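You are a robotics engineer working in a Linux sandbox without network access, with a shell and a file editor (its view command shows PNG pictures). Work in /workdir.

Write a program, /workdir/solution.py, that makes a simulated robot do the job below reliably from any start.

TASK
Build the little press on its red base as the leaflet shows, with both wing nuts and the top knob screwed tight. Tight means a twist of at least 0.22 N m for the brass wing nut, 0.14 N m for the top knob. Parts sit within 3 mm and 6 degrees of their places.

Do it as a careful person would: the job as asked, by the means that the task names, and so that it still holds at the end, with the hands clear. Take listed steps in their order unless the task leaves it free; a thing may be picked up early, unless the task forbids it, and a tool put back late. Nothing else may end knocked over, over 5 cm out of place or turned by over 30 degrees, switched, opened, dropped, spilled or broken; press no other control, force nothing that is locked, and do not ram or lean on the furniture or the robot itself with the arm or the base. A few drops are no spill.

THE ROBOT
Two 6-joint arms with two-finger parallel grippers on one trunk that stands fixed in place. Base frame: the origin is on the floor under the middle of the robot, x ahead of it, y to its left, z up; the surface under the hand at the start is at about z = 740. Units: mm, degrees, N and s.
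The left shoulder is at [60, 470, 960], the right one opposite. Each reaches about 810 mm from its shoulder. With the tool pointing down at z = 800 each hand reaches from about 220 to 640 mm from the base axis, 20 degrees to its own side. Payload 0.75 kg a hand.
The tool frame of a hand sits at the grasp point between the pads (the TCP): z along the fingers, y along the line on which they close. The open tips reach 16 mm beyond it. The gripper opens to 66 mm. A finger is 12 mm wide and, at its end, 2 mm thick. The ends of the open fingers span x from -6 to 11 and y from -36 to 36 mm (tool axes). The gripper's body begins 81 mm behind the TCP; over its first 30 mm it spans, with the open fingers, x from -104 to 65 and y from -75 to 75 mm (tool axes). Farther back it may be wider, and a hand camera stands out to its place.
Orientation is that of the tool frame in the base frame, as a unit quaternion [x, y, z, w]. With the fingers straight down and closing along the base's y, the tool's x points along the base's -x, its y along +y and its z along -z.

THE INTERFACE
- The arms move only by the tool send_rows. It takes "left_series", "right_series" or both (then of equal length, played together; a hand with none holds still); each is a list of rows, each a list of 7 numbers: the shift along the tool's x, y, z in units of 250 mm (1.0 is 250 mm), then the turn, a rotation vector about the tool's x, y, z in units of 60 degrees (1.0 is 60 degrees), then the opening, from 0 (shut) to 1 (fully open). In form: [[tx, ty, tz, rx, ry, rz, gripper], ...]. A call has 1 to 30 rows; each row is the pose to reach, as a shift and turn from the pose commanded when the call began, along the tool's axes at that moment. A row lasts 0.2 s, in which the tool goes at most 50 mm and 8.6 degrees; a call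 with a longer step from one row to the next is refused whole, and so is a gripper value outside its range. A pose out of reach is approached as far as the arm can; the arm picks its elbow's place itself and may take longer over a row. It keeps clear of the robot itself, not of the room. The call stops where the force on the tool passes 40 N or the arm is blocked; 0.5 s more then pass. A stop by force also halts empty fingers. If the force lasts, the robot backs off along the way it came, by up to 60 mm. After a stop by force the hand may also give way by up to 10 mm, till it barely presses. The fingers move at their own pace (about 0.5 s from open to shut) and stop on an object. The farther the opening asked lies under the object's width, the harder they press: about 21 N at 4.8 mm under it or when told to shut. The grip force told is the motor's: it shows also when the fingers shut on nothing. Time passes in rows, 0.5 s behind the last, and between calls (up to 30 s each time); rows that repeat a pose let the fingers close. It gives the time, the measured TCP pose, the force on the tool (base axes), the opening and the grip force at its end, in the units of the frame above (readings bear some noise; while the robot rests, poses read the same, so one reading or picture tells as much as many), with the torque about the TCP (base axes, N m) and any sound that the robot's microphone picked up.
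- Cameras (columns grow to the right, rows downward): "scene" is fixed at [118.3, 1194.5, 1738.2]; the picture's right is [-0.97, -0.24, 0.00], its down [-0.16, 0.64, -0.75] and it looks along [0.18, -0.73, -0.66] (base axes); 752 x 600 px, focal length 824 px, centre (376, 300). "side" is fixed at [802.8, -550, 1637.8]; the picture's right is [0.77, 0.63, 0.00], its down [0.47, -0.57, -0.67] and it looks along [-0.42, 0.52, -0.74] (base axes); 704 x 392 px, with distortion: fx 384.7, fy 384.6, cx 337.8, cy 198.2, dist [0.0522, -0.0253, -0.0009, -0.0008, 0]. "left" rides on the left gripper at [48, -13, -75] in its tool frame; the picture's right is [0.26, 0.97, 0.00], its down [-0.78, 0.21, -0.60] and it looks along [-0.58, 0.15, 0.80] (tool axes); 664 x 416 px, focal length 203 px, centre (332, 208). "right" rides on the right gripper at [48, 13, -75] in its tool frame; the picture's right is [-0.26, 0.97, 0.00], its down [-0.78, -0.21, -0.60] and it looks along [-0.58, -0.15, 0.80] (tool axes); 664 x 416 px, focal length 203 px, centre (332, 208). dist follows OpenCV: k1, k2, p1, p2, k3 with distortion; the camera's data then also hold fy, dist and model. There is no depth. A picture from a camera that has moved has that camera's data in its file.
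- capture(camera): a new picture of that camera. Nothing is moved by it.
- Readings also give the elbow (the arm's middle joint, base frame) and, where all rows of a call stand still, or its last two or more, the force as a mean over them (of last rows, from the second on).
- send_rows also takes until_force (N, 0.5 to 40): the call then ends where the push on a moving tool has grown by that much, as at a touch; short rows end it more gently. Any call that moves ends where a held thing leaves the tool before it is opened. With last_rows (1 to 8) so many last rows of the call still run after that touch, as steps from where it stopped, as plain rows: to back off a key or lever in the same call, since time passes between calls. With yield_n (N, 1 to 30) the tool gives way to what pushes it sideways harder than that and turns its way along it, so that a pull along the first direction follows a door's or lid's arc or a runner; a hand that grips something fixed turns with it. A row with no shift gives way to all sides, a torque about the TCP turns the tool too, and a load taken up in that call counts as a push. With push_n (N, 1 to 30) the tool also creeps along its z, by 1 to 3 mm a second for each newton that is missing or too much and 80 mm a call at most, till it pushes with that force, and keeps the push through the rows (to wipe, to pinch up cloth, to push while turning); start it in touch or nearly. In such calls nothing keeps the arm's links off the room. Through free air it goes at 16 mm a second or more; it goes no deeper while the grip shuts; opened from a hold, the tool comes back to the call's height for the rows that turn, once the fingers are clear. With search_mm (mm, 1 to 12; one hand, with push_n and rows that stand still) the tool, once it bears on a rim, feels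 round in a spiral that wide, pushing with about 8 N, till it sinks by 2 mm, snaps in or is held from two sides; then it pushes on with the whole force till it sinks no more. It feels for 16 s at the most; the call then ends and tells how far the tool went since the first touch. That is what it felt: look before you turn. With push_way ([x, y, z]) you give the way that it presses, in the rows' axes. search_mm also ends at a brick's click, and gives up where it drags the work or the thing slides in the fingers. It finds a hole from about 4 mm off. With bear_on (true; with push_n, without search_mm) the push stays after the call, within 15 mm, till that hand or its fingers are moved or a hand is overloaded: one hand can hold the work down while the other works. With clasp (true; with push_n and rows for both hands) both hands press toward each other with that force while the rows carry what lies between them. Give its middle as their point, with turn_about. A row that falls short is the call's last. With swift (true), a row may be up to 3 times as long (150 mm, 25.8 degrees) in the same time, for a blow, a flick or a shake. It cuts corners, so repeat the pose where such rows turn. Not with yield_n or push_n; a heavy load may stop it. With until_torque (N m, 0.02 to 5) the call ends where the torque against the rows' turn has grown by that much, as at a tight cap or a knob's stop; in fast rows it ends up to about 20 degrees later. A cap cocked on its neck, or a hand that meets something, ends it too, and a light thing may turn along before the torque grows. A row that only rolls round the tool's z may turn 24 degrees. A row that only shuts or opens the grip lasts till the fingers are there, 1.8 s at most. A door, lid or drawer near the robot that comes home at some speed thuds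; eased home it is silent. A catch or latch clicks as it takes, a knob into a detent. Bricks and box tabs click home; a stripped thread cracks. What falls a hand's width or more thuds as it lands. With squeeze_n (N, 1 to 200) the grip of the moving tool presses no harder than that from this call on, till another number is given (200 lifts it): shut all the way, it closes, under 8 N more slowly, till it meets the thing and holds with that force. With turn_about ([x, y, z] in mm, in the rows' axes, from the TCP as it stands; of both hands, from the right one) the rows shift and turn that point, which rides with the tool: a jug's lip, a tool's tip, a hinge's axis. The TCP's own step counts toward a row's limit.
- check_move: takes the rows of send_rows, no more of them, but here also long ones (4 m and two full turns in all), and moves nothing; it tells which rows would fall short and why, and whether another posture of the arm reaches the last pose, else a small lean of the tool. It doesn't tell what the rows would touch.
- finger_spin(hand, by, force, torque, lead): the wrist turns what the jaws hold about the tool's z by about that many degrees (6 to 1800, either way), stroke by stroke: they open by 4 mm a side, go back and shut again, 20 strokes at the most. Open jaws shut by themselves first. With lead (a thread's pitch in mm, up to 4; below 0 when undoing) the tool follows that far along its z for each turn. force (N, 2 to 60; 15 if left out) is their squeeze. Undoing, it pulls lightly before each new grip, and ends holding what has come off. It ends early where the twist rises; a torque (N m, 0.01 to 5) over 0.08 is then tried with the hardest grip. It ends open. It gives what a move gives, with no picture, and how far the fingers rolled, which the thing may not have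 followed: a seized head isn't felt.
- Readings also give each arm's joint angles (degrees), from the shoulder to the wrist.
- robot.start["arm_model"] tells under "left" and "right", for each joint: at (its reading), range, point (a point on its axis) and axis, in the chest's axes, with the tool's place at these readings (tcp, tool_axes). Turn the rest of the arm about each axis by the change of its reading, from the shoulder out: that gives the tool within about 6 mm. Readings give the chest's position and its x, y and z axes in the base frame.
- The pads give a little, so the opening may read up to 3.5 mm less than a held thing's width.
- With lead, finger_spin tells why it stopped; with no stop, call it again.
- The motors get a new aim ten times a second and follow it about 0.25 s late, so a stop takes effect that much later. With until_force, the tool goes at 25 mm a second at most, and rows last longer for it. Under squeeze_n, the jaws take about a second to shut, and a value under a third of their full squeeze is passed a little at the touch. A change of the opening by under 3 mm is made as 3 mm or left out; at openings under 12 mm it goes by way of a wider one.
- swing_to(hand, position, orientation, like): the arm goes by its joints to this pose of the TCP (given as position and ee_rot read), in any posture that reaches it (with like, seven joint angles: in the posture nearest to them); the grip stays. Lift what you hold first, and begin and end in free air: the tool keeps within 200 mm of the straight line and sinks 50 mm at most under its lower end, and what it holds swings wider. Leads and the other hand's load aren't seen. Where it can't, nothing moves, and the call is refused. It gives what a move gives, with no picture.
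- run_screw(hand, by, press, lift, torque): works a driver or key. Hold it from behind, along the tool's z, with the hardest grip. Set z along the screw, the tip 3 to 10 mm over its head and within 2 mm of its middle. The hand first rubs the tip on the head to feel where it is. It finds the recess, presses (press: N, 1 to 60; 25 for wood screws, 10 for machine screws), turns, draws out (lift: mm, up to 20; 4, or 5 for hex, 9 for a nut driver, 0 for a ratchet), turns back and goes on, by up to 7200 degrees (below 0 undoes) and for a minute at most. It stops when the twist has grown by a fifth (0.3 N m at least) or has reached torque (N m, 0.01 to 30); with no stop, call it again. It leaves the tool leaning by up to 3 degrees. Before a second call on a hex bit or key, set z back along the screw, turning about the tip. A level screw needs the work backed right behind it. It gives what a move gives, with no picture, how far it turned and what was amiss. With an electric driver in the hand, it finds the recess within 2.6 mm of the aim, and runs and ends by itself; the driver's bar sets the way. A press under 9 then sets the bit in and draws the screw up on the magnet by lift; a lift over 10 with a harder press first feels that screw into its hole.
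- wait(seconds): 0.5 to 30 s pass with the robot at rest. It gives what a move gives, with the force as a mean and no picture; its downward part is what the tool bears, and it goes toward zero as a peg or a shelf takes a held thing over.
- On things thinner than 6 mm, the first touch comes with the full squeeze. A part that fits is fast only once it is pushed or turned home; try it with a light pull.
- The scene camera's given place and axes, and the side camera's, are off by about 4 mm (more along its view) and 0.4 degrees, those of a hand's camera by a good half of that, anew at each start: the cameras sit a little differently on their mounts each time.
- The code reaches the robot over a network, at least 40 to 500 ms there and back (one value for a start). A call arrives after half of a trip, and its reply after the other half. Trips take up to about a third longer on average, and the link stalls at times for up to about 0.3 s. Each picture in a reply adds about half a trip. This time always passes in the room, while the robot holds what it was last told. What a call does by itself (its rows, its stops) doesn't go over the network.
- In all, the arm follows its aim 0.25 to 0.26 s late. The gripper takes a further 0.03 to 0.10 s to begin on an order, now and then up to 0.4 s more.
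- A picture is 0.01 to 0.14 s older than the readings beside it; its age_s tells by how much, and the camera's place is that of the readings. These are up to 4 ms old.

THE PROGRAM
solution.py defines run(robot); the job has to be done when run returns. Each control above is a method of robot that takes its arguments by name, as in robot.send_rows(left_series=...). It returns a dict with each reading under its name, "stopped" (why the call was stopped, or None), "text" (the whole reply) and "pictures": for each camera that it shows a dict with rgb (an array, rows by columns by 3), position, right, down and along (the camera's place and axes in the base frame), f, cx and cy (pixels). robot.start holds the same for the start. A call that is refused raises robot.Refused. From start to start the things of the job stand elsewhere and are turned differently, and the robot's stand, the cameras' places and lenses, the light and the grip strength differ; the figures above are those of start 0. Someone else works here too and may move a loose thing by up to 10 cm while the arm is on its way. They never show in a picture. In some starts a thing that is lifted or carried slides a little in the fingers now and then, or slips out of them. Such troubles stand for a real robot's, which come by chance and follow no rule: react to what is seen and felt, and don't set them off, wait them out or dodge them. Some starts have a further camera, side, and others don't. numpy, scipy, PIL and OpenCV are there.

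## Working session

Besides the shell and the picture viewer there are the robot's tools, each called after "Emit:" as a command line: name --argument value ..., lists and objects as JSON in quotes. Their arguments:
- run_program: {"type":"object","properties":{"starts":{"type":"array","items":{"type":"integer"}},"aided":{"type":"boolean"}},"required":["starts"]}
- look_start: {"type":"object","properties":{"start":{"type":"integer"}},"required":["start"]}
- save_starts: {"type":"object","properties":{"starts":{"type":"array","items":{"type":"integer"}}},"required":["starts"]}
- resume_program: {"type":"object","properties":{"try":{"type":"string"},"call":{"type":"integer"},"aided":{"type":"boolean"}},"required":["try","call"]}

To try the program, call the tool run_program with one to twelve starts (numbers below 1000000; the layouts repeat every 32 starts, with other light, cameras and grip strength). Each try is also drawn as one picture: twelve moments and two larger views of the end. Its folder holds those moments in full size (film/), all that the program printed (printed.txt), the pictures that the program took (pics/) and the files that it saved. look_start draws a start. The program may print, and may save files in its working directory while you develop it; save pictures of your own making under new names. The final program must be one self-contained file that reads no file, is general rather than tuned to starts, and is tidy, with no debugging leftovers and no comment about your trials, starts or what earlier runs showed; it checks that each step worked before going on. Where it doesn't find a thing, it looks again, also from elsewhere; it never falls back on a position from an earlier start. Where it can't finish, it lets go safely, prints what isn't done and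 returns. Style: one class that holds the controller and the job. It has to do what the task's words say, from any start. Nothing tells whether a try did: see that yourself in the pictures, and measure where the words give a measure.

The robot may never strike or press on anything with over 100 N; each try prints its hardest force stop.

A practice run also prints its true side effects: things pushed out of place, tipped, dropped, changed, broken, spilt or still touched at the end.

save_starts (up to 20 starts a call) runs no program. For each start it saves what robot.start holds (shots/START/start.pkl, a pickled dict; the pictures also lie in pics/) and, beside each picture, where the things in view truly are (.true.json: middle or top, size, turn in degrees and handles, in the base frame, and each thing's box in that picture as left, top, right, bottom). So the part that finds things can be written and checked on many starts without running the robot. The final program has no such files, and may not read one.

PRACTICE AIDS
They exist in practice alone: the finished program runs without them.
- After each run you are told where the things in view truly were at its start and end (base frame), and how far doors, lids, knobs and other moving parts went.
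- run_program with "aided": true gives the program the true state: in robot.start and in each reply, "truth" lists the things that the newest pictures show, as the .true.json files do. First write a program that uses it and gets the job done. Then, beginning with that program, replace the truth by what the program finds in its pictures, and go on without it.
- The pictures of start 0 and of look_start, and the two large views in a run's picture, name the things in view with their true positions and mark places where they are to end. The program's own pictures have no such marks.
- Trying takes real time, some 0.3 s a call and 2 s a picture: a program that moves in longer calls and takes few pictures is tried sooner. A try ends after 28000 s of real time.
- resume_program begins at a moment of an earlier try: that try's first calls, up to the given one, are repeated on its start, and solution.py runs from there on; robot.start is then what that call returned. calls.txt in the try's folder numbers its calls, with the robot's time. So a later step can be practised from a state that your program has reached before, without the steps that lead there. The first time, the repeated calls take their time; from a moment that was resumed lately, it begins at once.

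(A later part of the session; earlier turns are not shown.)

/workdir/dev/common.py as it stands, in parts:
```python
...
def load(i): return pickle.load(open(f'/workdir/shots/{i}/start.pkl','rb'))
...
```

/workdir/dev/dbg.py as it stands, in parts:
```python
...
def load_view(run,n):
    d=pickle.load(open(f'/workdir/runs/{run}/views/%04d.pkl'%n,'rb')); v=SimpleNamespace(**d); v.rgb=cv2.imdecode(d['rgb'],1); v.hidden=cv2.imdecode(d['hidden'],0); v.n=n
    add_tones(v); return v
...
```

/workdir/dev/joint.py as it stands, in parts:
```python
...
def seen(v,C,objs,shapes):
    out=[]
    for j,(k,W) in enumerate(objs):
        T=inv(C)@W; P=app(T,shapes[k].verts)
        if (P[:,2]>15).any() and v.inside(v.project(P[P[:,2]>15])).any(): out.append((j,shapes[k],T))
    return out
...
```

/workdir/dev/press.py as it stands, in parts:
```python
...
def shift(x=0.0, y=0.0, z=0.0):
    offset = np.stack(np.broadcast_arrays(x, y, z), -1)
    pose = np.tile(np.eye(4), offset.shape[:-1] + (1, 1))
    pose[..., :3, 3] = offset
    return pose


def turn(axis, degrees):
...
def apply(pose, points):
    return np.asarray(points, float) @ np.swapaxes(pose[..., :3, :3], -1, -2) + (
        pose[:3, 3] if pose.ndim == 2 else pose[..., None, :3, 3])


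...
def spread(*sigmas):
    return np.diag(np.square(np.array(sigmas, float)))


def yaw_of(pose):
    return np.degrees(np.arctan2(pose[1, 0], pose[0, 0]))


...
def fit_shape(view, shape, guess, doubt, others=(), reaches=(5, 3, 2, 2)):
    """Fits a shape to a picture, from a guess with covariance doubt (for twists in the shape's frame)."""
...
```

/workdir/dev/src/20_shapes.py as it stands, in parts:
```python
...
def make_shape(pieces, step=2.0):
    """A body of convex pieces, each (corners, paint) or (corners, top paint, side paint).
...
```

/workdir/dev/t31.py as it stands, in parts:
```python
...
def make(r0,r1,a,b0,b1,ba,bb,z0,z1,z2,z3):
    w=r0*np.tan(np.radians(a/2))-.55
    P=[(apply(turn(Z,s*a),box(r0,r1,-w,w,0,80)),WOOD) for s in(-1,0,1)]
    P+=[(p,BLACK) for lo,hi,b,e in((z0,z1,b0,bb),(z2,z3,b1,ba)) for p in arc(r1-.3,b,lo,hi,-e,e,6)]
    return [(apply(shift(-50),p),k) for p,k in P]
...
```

View /workdir/view/a.png

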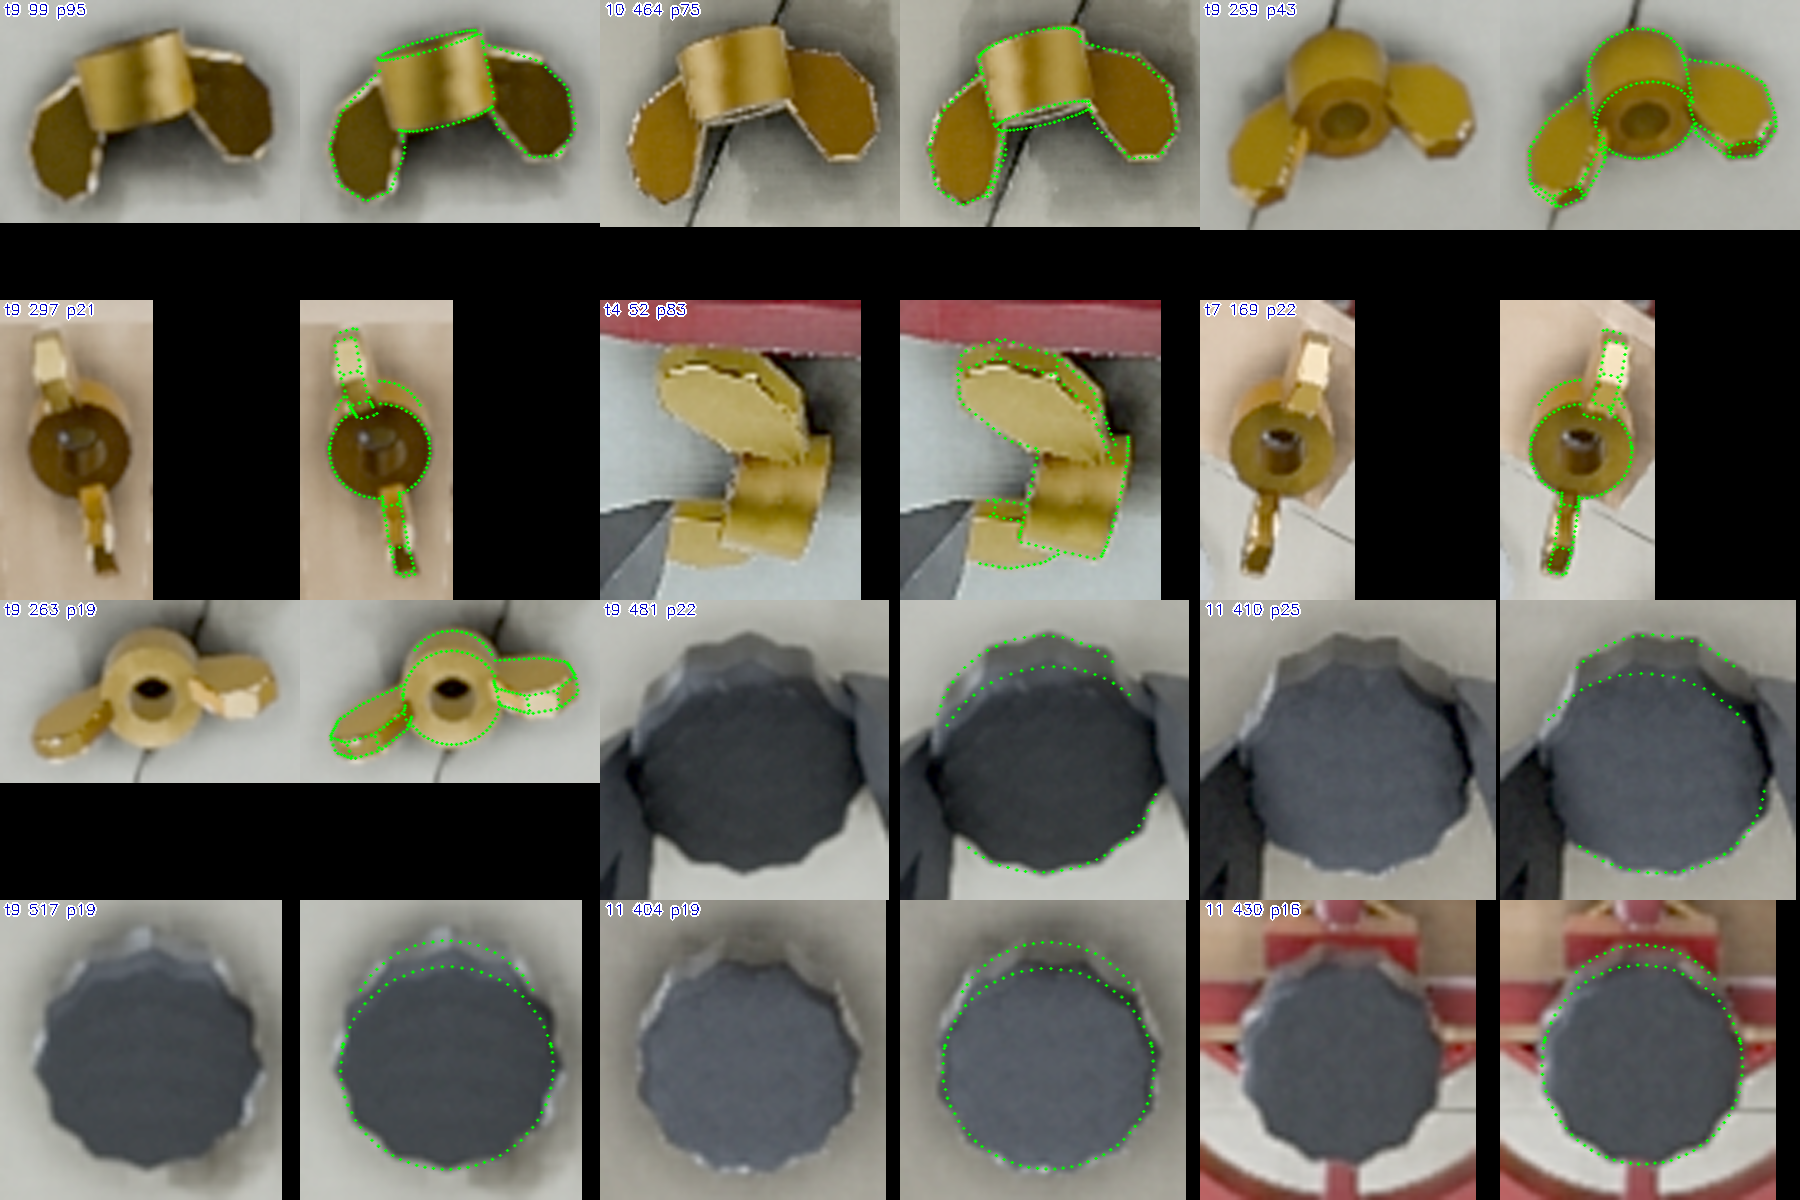

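```bash
cd /workdir/dev; cat > t34.py <<'E'
from bench import *
C=pickle.load(open('/tmp/small.pkl','rb'))
def tune(make,P,cases,steps):
    def score(P,update=False):
        sh=make_shape(make(**P),1.); s=[]
        for c in cases:
            L=np.kron(np.eye(2),c[1][:3,:3].T); g=c[1].copy(); g[2,3]=c[2] if c[2] else 740-apply(g,sh.corners)[:,2].min()+g[2,3]
            f=fit_shape(c[0],sh,g,L@spread(2,2,.15,*[.3 if c[2] else 1.5]*2,3)@L.T,[],reaches=(5,3,2,2) if update else (3,2))
            if update: c[1]=f.pose
            s.append(f.quality)
        if update: print(np.round(s,2),round(np.mean(s),3),{k:round(v,2) for k,v in P.items()},flush=True)
        return np.mean(s)
    for st in steps:
        score(P,True); best=score(P)
        for k in P:
            for sg in (1,-1):
                moved=False
                while True:
                    Q=dict(P); Q[k]+=sg*st; s=score(Q)
                    if s>best+.001: P,best,moved=Q,s,True
                    else: break
                if moved: break
    score(P,True); return P
def cases(k,N):
    out=[]; seen=set()
    for run,n,mode,f,t,dist,pol,az in sorted(C[k],key=lambda c:c[5]):
        key=(mode,int(pol//20),int(az//45)) if k=='nut' else (run,n)
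        if key in seen or mode=='held' or f[3]<.4 or t['tilt'] not in(0,90): continue
        seen.add(key); T=f[2].copy()
        if t['tilt']==0: T=shift(*T[:3,3])@turn(Z,yaw_of(T))
        out.append([load_view(run,n),T,t['foot_top_z'][0] if t['tilt']==0 else None])
    return out[:N]
def nut(r,h,t,x0,z0,x1,z1,x2,z2,x3,z3,x4,z4,x5,z5,x6,z6):
    wing=[(x0,z0),(x1,z1),(x2,z2),(x3,z3),(x4,z4),(x5,z5),(x6,z6)]
    return [(rod(r,0,h),BRASS)]+[(np.array([[s*x,y,z] for x,z in wing for y in(-t,t)]),BRASS) for s in(-1,1)]
P=dict(r=8.8,h=11.5,t=1.8)
for i,(x,z) in enumerate([(7.3, 1), (16.6, 6.5), (20.5, 11.6), (21, 18.6), (17.5, 22.9), (12.6, 22.1), (8, 15.5)]): P['x%d'%i]=x; P['z%d'%i]=z
tune(nut,P,cases('nut',22),(.5,.25))
def knob(r,z0,z1): return [(rod(r,z0,z1,24),BLACK),(rod(7,0,z0,16),BRASS)]
tune(knob,dict(r=13.5,z0=11.5,z1=22),cases('knob',12),(.5,.25))
E
OMP_NUM_THREADS=1 python t34.py
```

```text
[0.53 0.61 0.52 0.46 0.61 0.59 0.64 0.69 0.61 0.58 0.67 0.63 0.63 0.52 0.52 0.58 0.61 0.66 0.52 0.56 0.77] 0.595 {'r': 8.8, 'h': 11.5, 't': 1.8, 'x0': 7.3, 'z0': 1, 'x1': 16.6, 'z1': 6.5, 'x2': 20.5, 'z2': 11.6, 'x3': 21, 'z3': 18.6, 'x4': 17.5, 'z4': 22.9, 'x5': 12.6, 'z5': 22.1, 'x6': 8, 'z6': 15.5}
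[0.67 0.72 0.62 0.55 0.74 0.58 0.74 0.7  0.64 0.69 0.75 0.65 0.73 0.57 0.57 0.68 0.63 0.65 0.55 0.66 0.79] 0.661 {'r': 8.8, 'h': 11.0, 't': 1.8, 'x0': 6.3, 'z0': 1, 'x1': 16.6, 'z1': 6.5, 'x2': 20.5, 'z2': 12.1, 'x3': 20.5, 'z3': 18.6, 'x4': 17.0, 'z4': 22.4, 'x5': 13.1, 'z5': 22.1, 'x6': 9.0, 'z6': 15.0}
[0.68 0.72 0.64 0.56 0.76 0.58 0.79 0.7  0.64 0.7  0.76 0.66 0.74 0.58 0.57 0.71 0.63 0.65 0.55 0.66 0.79] 0.67 {'r': 8.8, 'h': 11.0, 't': 1.8, 'x0': 6.3, 'z0': 1.75, 'x1': 17.1, 'z1': 6.5, 'x2': 20.5, 'z2': 12.1, 'x3': 20.5, 'z3': 18.6, 'x4': 17.0, 'z4': 22.4, 'x5': 13.1, 'z5': 22.1, 'x6': 9.0, 'z6': 15.0}
[0.52 0.51 0.5  0.55 0.56 0.55 0.56] 0.534 {'r': 13.5, 'z0': 11.5, 'z1': 22}
[0.52 0.53 0.48 0.57 0.57 0.57 0.59] 0.547 {'r': 13.5, 'z0': 10.0, 'z1': 23.0}
[0.52 0.54 0.49 0.57 0.57 0.57 0.58] 0.548 {'r': 13.5, 'z0': 10.0, 'z1': 23.0}
```

```bash
cd /workdir; wc -l dev/src/*.py; cat solution.py
```

```text
  154 dev/src/10_head.py
  144 dev/src/20_shapes.py
  222 dev/src/30_vision.py
  132 dev/src/40_room.py
  191 dev/src/50_plan.py
   69 dev/src/55_find.py
  150 dev/src/60_control.py
  365 dev/src/65_hands.py
  255 dev/src/70_job.py
 1682 total
import sys; sys.path.insert(0,'/workdir/dev')
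from devrun import *
def run(robot):
    n=start_number(); press.MOST_SETBACKS=5
    if n in (9,11): press.TIGHT.update(nut=.8,knob=.5)
    guarded(Dev(robot,truth_hints=True,limit=950,skip=('plate','stave','hoop') if n in (6,7,9,11) else ()))
```

```bash
cd /workdir/dev; cat src/10_head.py src/20_shapes.py
```

```text
"""Builds the little press on its red base.

Each arm is calibrated against the base with its hand camera. Every part is found
by its colours, measured by fitting a model of it to the edges in a picture, carried
(by way of the table where one grip cannot do it) and guided home by sight.
Lengths are in mm and angles in degrees; a pose is a 4 x 4 matrix.
"""
from contextlib import suppress
from functools import cache
from itertools import pairwise
from types import SimpleNamespace

import cv2
import numpy as np
from scipy.optimize import least_squares
from scipy.spatial import ConvexHull, cKDTree
from scipy.spatial.transform import Rotation

X, Y, Z = range(3)
TABLE_Z = 740.0


# ------------------------------------------------------------------ poses

def shift(x=0.0, y=0.0, z=0.0):
    offset = np.stack(np.broadcast_arrays(x, y, z), -1)
    pose = np.tile(np.eye(4), offset.shape[:-1] + (1, 1))
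    pose[..., :3, 3] = offset
    return pose


def turn(axis, degrees):
    angle = np.radians(degrees)
    i, j = (axis + 1) % 3, (axis + 2) % 3
    pose = np.tile(np.eye(4), np.shape(angle) + (1, 1))
    pose[..., i, i] = pose[..., j, j] = np.cos(angle)
    pose[..., j, i] = np.sin(angle)
    pose[..., i, j] = -np.sin(angle)
    return pose


def inverse(pose):
    return np.linalg.inv(pose)


def apply(pose, points):
    return np.asarray(points, float) @ np.swapaxes(pose[..., :3, :3], -1, -2) + (
        pose[:3, 3] if pose.ndim == 2 else pose[..., None, :3, 3])


def from_twist(twist):
    """The pose for a shift and a rotation vector."""
    pose = shift(*twist[:3])
    pose[:3, :3] = Rotation.from_rotvec(twist[3:], degrees=True).as_matrix()
    return pose


def to_twist(pose):
    spin = Rotation.from_matrix(pose[..., :3, :3]).as_rotvec(degrees=True)
    return np.concatenate([pose[..., :3, 3], spin], -1)


def from_axes(position, axes):
    pose = shift(*position)
    pose[:3, :3] = Rotation.from_matrix(np.transpose(axes)).as_matrix()
    return pose


def carry_over(pose):
    """The matrix that takes twists from the frame at pose into the frame it is given in."""
    axes = pose[:3, :3]
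    lever = np.radians(np.cross(pose[:3, 3], axes.T).T)
    return np.block([[axes, lever], [np.zeros((3, 3)), axes]])


def spread(*sigmas):
    return np.diag(np.square(np.array(sigmas, float)))


def yaw_of(pose):
    return np.degrees(np.arctan2(pose[1, 0], pose[0, 0]))


def tilt_of(pose):
    return np.degrees(np.arccos(np.clip(pose[..., 2, 2], -1, 1)))


def wrap(degrees, period=360):
    return (degrees + period / 2) % period - period / 2


# ------------------------------------------------------------------ the arms

DOWN = turn(Y, 180)
UPPER_ARM = shift(60, 0, 300)
FOREARM = shift(z=300)
HAND = shift(z=200)
FULL_GAP = 66.0
FINGERTIP = np.array([3.6, 0.0, 16.0])
JOINT_LOW = np.array([-120, -95, 26, -120, 14, -170])
JOINT_HIGH = np.array([120, 64.5, 165, 120, 121, 170])


def link_poses(joints):
    """Upper arm, forearm and tool, seen from the shoulder."""
    waist, shoulder, elbow, twist, pitch, roll = np.moveaxis(joints, -1, 0)
    upper = turn(Z, waist) @ turn(Y, shoulder)
    fore = upper @ UPPER_ARM @ turn(Y, elbow)
    return upper, fore, fore @ FOREARM @ turn(Z, twist) @ turn(Y, pitch) @ turn(Z, roll) @ HAND


def forward(joints):
    return link_poses(joints)[2]


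def backward(tool):
    """The joint angles for tool poses seen from the shoulder; NaN where out of reach."""
    x, y, z = np.moveaxis((tool @ inverse(HAND))[..., :3, 3], -1, 0)
    upper, fore = np.linalg.norm(UPPER_ARM[:3, 3]), FOREARM[2, 3]
    span = np.sqrt(x * x + y * y + z * z)
    line = np.degrees(np.arctan2(np.hypot(x, y), z))
    with np.errstate(invalid='ignore'):
        above = np.degrees(np.arccos((upper ** 2 + span ** 2 - fore ** 2) / (2 * upper * span)))
        below = np.degrees(np.arccos((fore ** 2 + span ** 2 - upper ** 2) / (2 * fore * span)))
    waist = np.degrees(np.arctan2(y, x))
    shoulder = line - above - np.degrees(np.arctan2(UPPER_ARM[0, 3], UPPER_ARM[2, 3]))
    wrist = turn(Y, -line - below) @ turn(Z, -waist) @ tool
    twist = np.degrees(np.arctan2(wrist[..., 1, 2], wrist[..., 0, 2]))
    roll = np.degrees(np.arctan2(wrist[..., 2, 1], -wrist[..., 2, 0]))
    return np.stack([waist, shoulder, line + below - shoulder, twist, tilt_of(wrist), roll], -1)


def room_in_joints(joints):
    """Degrees left to the nearest joint limit; below zero where the posture is not to be had."""
    room = np.minimum(joints - JOINT_LOW, JOINT_HIGH - joints).min(-1)
    return np.nan_to_num(room, nan=-99.0)


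def joint_play(joints):
    """By how much each motor's aim leads its joint: the middle and half the width of that band."""
    upper, fore, tool = link_poses(joints)
    elbow, wrist = fore[:3, 3], (fore @ FOREARM)[:3, 3]
    weights = [(0.7 * elbow, 7.8), ((elbow + wrist) / 2, 9.8), (0.6 * wrist + 0.4 * tool[:3, 3], 9.8)]
    pitch_axis = (fore @ turn(Z, joints[3]))[:3, Y]
    hinges = [(0, np.zeros(3), upper[:3, Y]), (1, elbow, upper[:3, Y]),
              (2, wrist, fore[:3, Z]), (2, wrist, pitch_axis)]
    load = np.zeros(6)
    load[1:5] = [sum(np.cross(at - pivot, (0, 0, -weight)) @ axis for at, weight in weights[first:]) / 1000
                 for first, pivot, axis in hinges]
    middle = -np.array([0, 0.12, 0.11, 0.9, 0.3, 0]) * load
    half = np.array([0.13, 0.15, 0.1, 0.13, 0.25, 0.12]) + np.array([0, 0.07, 0.1, 0.3, 0.1, 0]) * np.abs(load)
    return middle, half


# ------------------------------------------------------------------ models of the things

GROUND, RED, SHADE, WOOD, BRASS, BLACK, STEEL, FINGER, HOLE, PAPER = range(10)
PAINTS = np.array([[1, 1, 1], [.85, .28, .33], [.36, .07, .09], [1.05, .74, .55],
                   [.9, .66, .18], [.25, .27, .32], [1, 1, 1.15], [.3, .3, .36], [.3, .3, .35], [1.3, 1.3, 1.45]])
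OPPONENT = np.array([[.4, .45, .15], [1.3, -1.3, 0], [.7, .7, -1.4]], np.float32)


def box(x0, x1, y0, y1, z0, z1):
    return np.array([[x, y, z] for x in (x0, x1) for y in (y0, y1) for z in (z0, z1)], float)


def lathe(profile, sides=24, x=0.0, y=0.0):
    angles = np.arange(sides) * 2 * np.pi / sides
    return np.array([[x + r * np.cos(a), y + r * np.sin(a), z] for r, z in profile for a in angles])


def rod(radius, z0, z1, sides=20, x=0.0, y=0.0):
    return lathe([(radius, z0), (radius, z1)], sides, x, y)


def ring(profile, first, last, count):
    cuts = apply(turn(Z, np.linspace(first, last, count + 1)), [(r, 0, z) for r, z in profile])
    return [np.vstack(pair) for pair in pairwise(cuts)]


def arc(r0, r1, z0, z1, first, last, count):
    return ring([(r0, z0), (r0, z1), (r1, z0), (r1, z1)], first, last, count)


def make_shape(pieces, step=2.0):
    """A body of convex pieces, each (corners, paint) or (corners, top paint, side paint).

    Holds the planes of the faces, for casting rays, and points along the edges, for fitting.
    """
    planes, first, paint, samples = [], [], [], []
    for number, (corners, *paints) in enumerate(pieces):
        hull = ConvexHull(corners)
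        alike = (np.abs(hull.equations[:, None] - hull.equations) * [1, 1, 1, .02]).max(2) < 2e-3
        faces, face_of = np.unique(alike.argmax(1), return_inverse=True)
        face_of = face_of + len(planes)
        first.append(len(planes))
        planes += list(hull.equations[faces])
        paint += [paints[0] if plane[2] > .5 else paints[-1] for plane in hull.equations[faces]]
        for a, neighbours in enumerate(hull.neighbors):
            for opposite, b in enumerate(neighbours):
                if a < b and face_of[a] != face_of[b]:
                    start, end = corners[np.delete(hull.simplices[a], opposite)]
                    length = np.linalg.norm(end - start)
                    count = max(1, round(length / step))
                    samples += [[*(start + (end - start) * (k + .5) / count), *(end - start) / length,
                                 face_of[a], face_of[b], number] for k in range(count)]
    samples, planes = np.array(samples), np.array(planes, np.float32)
    faces = samples[:, 6:8].astype(int)
    return SimpleNamespace(
        pieces=[piece[0] for piece in pieces], corners=np.vstack([piece[0] for piece in pieces]),
        planes=planes, first=np.array(first), paint=np.array(paint),
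        owner=np.repeat(np.arange(len(first)), np.diff(first + [len(planes)])),
        points=samples[:, :3], along=samples[:, 3:6], faces=faces, piece=samples[:, 8].astype(int),
        sharp=(planes[faces[:, 0], :3] * planes[faces[:, 1], :3]).sum(1) < .88)


FLOOR_Z = 14.0
POST_Y = 88.0
STAVE_RADIUS = 50.0


def base_pieces():
    red = arc(69.5, 74.9, FLOOR_Z, 26.2, -172.5, 172.5, 16)
    for slot in range(0, 360, 72):
        red += arc(40.7, 44.7, FLOOR_Z, 19.3, slot - 26.2, slot + 26.2, 6)
        red += arc(55.1, 60.5, FLOOR_Z, 21.5, slot - 26.2, slot + 26.2, 6)
    steel = []
    for side in (-1, 1):
        red += [box(-15.7, 15.7, side * 65, side * 120.2, 0, 10),
                box(-97.5, -68.5, side * 9.2, side * 12.5, FLOOR_Z, 22.2)]
        steel += [rod(7, 10, 123.7, 16, y=side * POST_Y),
                  lathe([(3.3, 123.7), (3.3, 153), (1.8, 155)], 16, y=side * POST_Y)]
    return ([(piece, RED, SHADE) for piece in red] + [(piece, STEEL) for piece in steel]
            + [(rod(72.4, 0, FLOOR_Z, 32), SHADE), (box(-97.5, -68.5, -12.5, 12.5, 10, FLOOR_Z), SHADE)])


def plate_pieces():
    radii = [ring + side for ring in (31, 26, 21, 16, 11) for side in (0.8, -0.8)]
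    holes = [(rod(radius, 2, 3.02 + 0.02 * k, 24), STEEL if k % 2 else HOLE) for k, radius in enumerate(radii)]
    return holes + [(rod(40, 0, 3, 40), STEEL), (rod(4, 3, 13, 16), STEEL), (rod(7.7, 13, 27), STEEL)]


def stave_pieces():
    slats = [(apply(turn(Z, angle), box(45.8, 54, -8.6, 8.6, 0, 80)), WOOD) for angle in (-22.6, 0, 22.6)]
    bands = arc(53.7, 56, 15.5, 24.6, -31.3, 31.3, 6) + arc(53.7, 58.2, 47, 57.8, -31.4, 31.4, 6)
    return [(corners - (STAVE_RADIUS, 0, 0), paint) for corners, paint in slats + [(band, BLACK) for band in bands]]


def beam_pieces():
    holes = [(rod(4, 70.5, 71.55, 16, x=x), BLACK) for x in (-POST_Y, POST_Y)]
    return holes + [(rod(43.3, 0, 11.5, 32), WOOD), (box(-105, 105, -16, 16, 50.3, 71.5), WOOD),
                    (rod(14.8, 11.5, 17.6), BLACK), (rod(6.5, 17.6, 92.5, 16), STEEL),
                    (apply(turn(Z, 30), rod(13, 71.5, 75, 6)), BRASS), (rod(9.3, 92.5, 96), STEEL),
                    (box(-4.9, 4.9, -4.9, 4.9, 96, 106), STEEL), (lathe([(3, 106), (3, 113), (1.8, 115)], 12), STEEL)]


def wheel_pieces():
    pieces = ring([(37, 0), (37, 11.8), (42.9, 11.8), (45, 9.8), (45, 2), (42.9, 0)], 0, 360, 24)
    for quarter in turn(Z, np.arange(4) * 90):
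        pieces += [apply(quarter, box(5.5, 11.7, -11.7, 11.7, 0, 11.8)),
                   apply(quarter @ shift(z=6) @ turn(Y, 90), rod(3.5, 11.7, 38, 12))]
    return [(piece, RED) for piece in pieces]


def nut_pieces():
    wing = [(7.3, 1), (16.6, 6.5), (20.3, 11.4), (20.8, 18.2), (17.3, 22.3), (12.6, 21.6), (8, 15.2)]
    return [(rod(8.5, 0, 11.3), BRASS)] + [
        (np.array([[side * x, y, z] for x, z in wing for y in (-1.5, 1.5)]), BRASS) for side in (-1, 1)]


def leaflet_pieces():
    slant = turn(Z, -90) @ turn(X, 60)
    return [(apply(slant, box(-210, 210, low, high, -1, 0)), PAPER) for low, high in pairwise(np.linspace(0, 297, 13))]


def finger_pieces(gap):
    root = [(18.7, y, -34.9) for y in (7.1, 24.6)]
    wedge = ([(x, y, 16.2) for x in (-1.25, 8.5) for y in (0, 1.6)] + root
             + [(-26.1, y, -52.6) for y in (7, 23)] + [(x, y, -57.5) for x in (-22.7, 20.5) for y in (7.2, 24)])
    knuckle = root + [(17.8 + 9.9 * np.cos(a), y, -49.3 + 9.9 * np.sin(a))
                      for a in np.radians(np.arange(-90, 60, 20)) for y in (7.1, 26)]
    pieces = np.array(wedge), np.array(knuckle), box(-18.5, 20.5, 7.7, 23.7, -80, -57)
    return [((piece + (0, gap / 2, 0)) * (1, side, 1), FINGER) for side in (1, -1) for piece in pieces]


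SHAPES = {
    'base': make_shape(base_pieces(), 2.5),
    'leaflet': make_shape(leaflet_pieces(), 10),
    'plate': make_shape(plate_pieces(), 1.5),
    'stave': make_shape(stave_pieces()),
    'hoop': make_shape([(piece, STEEL) for piece in arc(56.5, 59.7, 0, 16, 0, 360, 40)], 3),
    'beam': make_shape(beam_pieces()),
    'nut': make_shape(nut_pieces(), 1.0),
    'wheel': make_shape(wheel_pieces()),
    'knob': make_shape([(rod(13, 11.5, 22, 24), BLACK), (rod(7, 0, 11.5, 16), BRASS)], 1.0),
}
```

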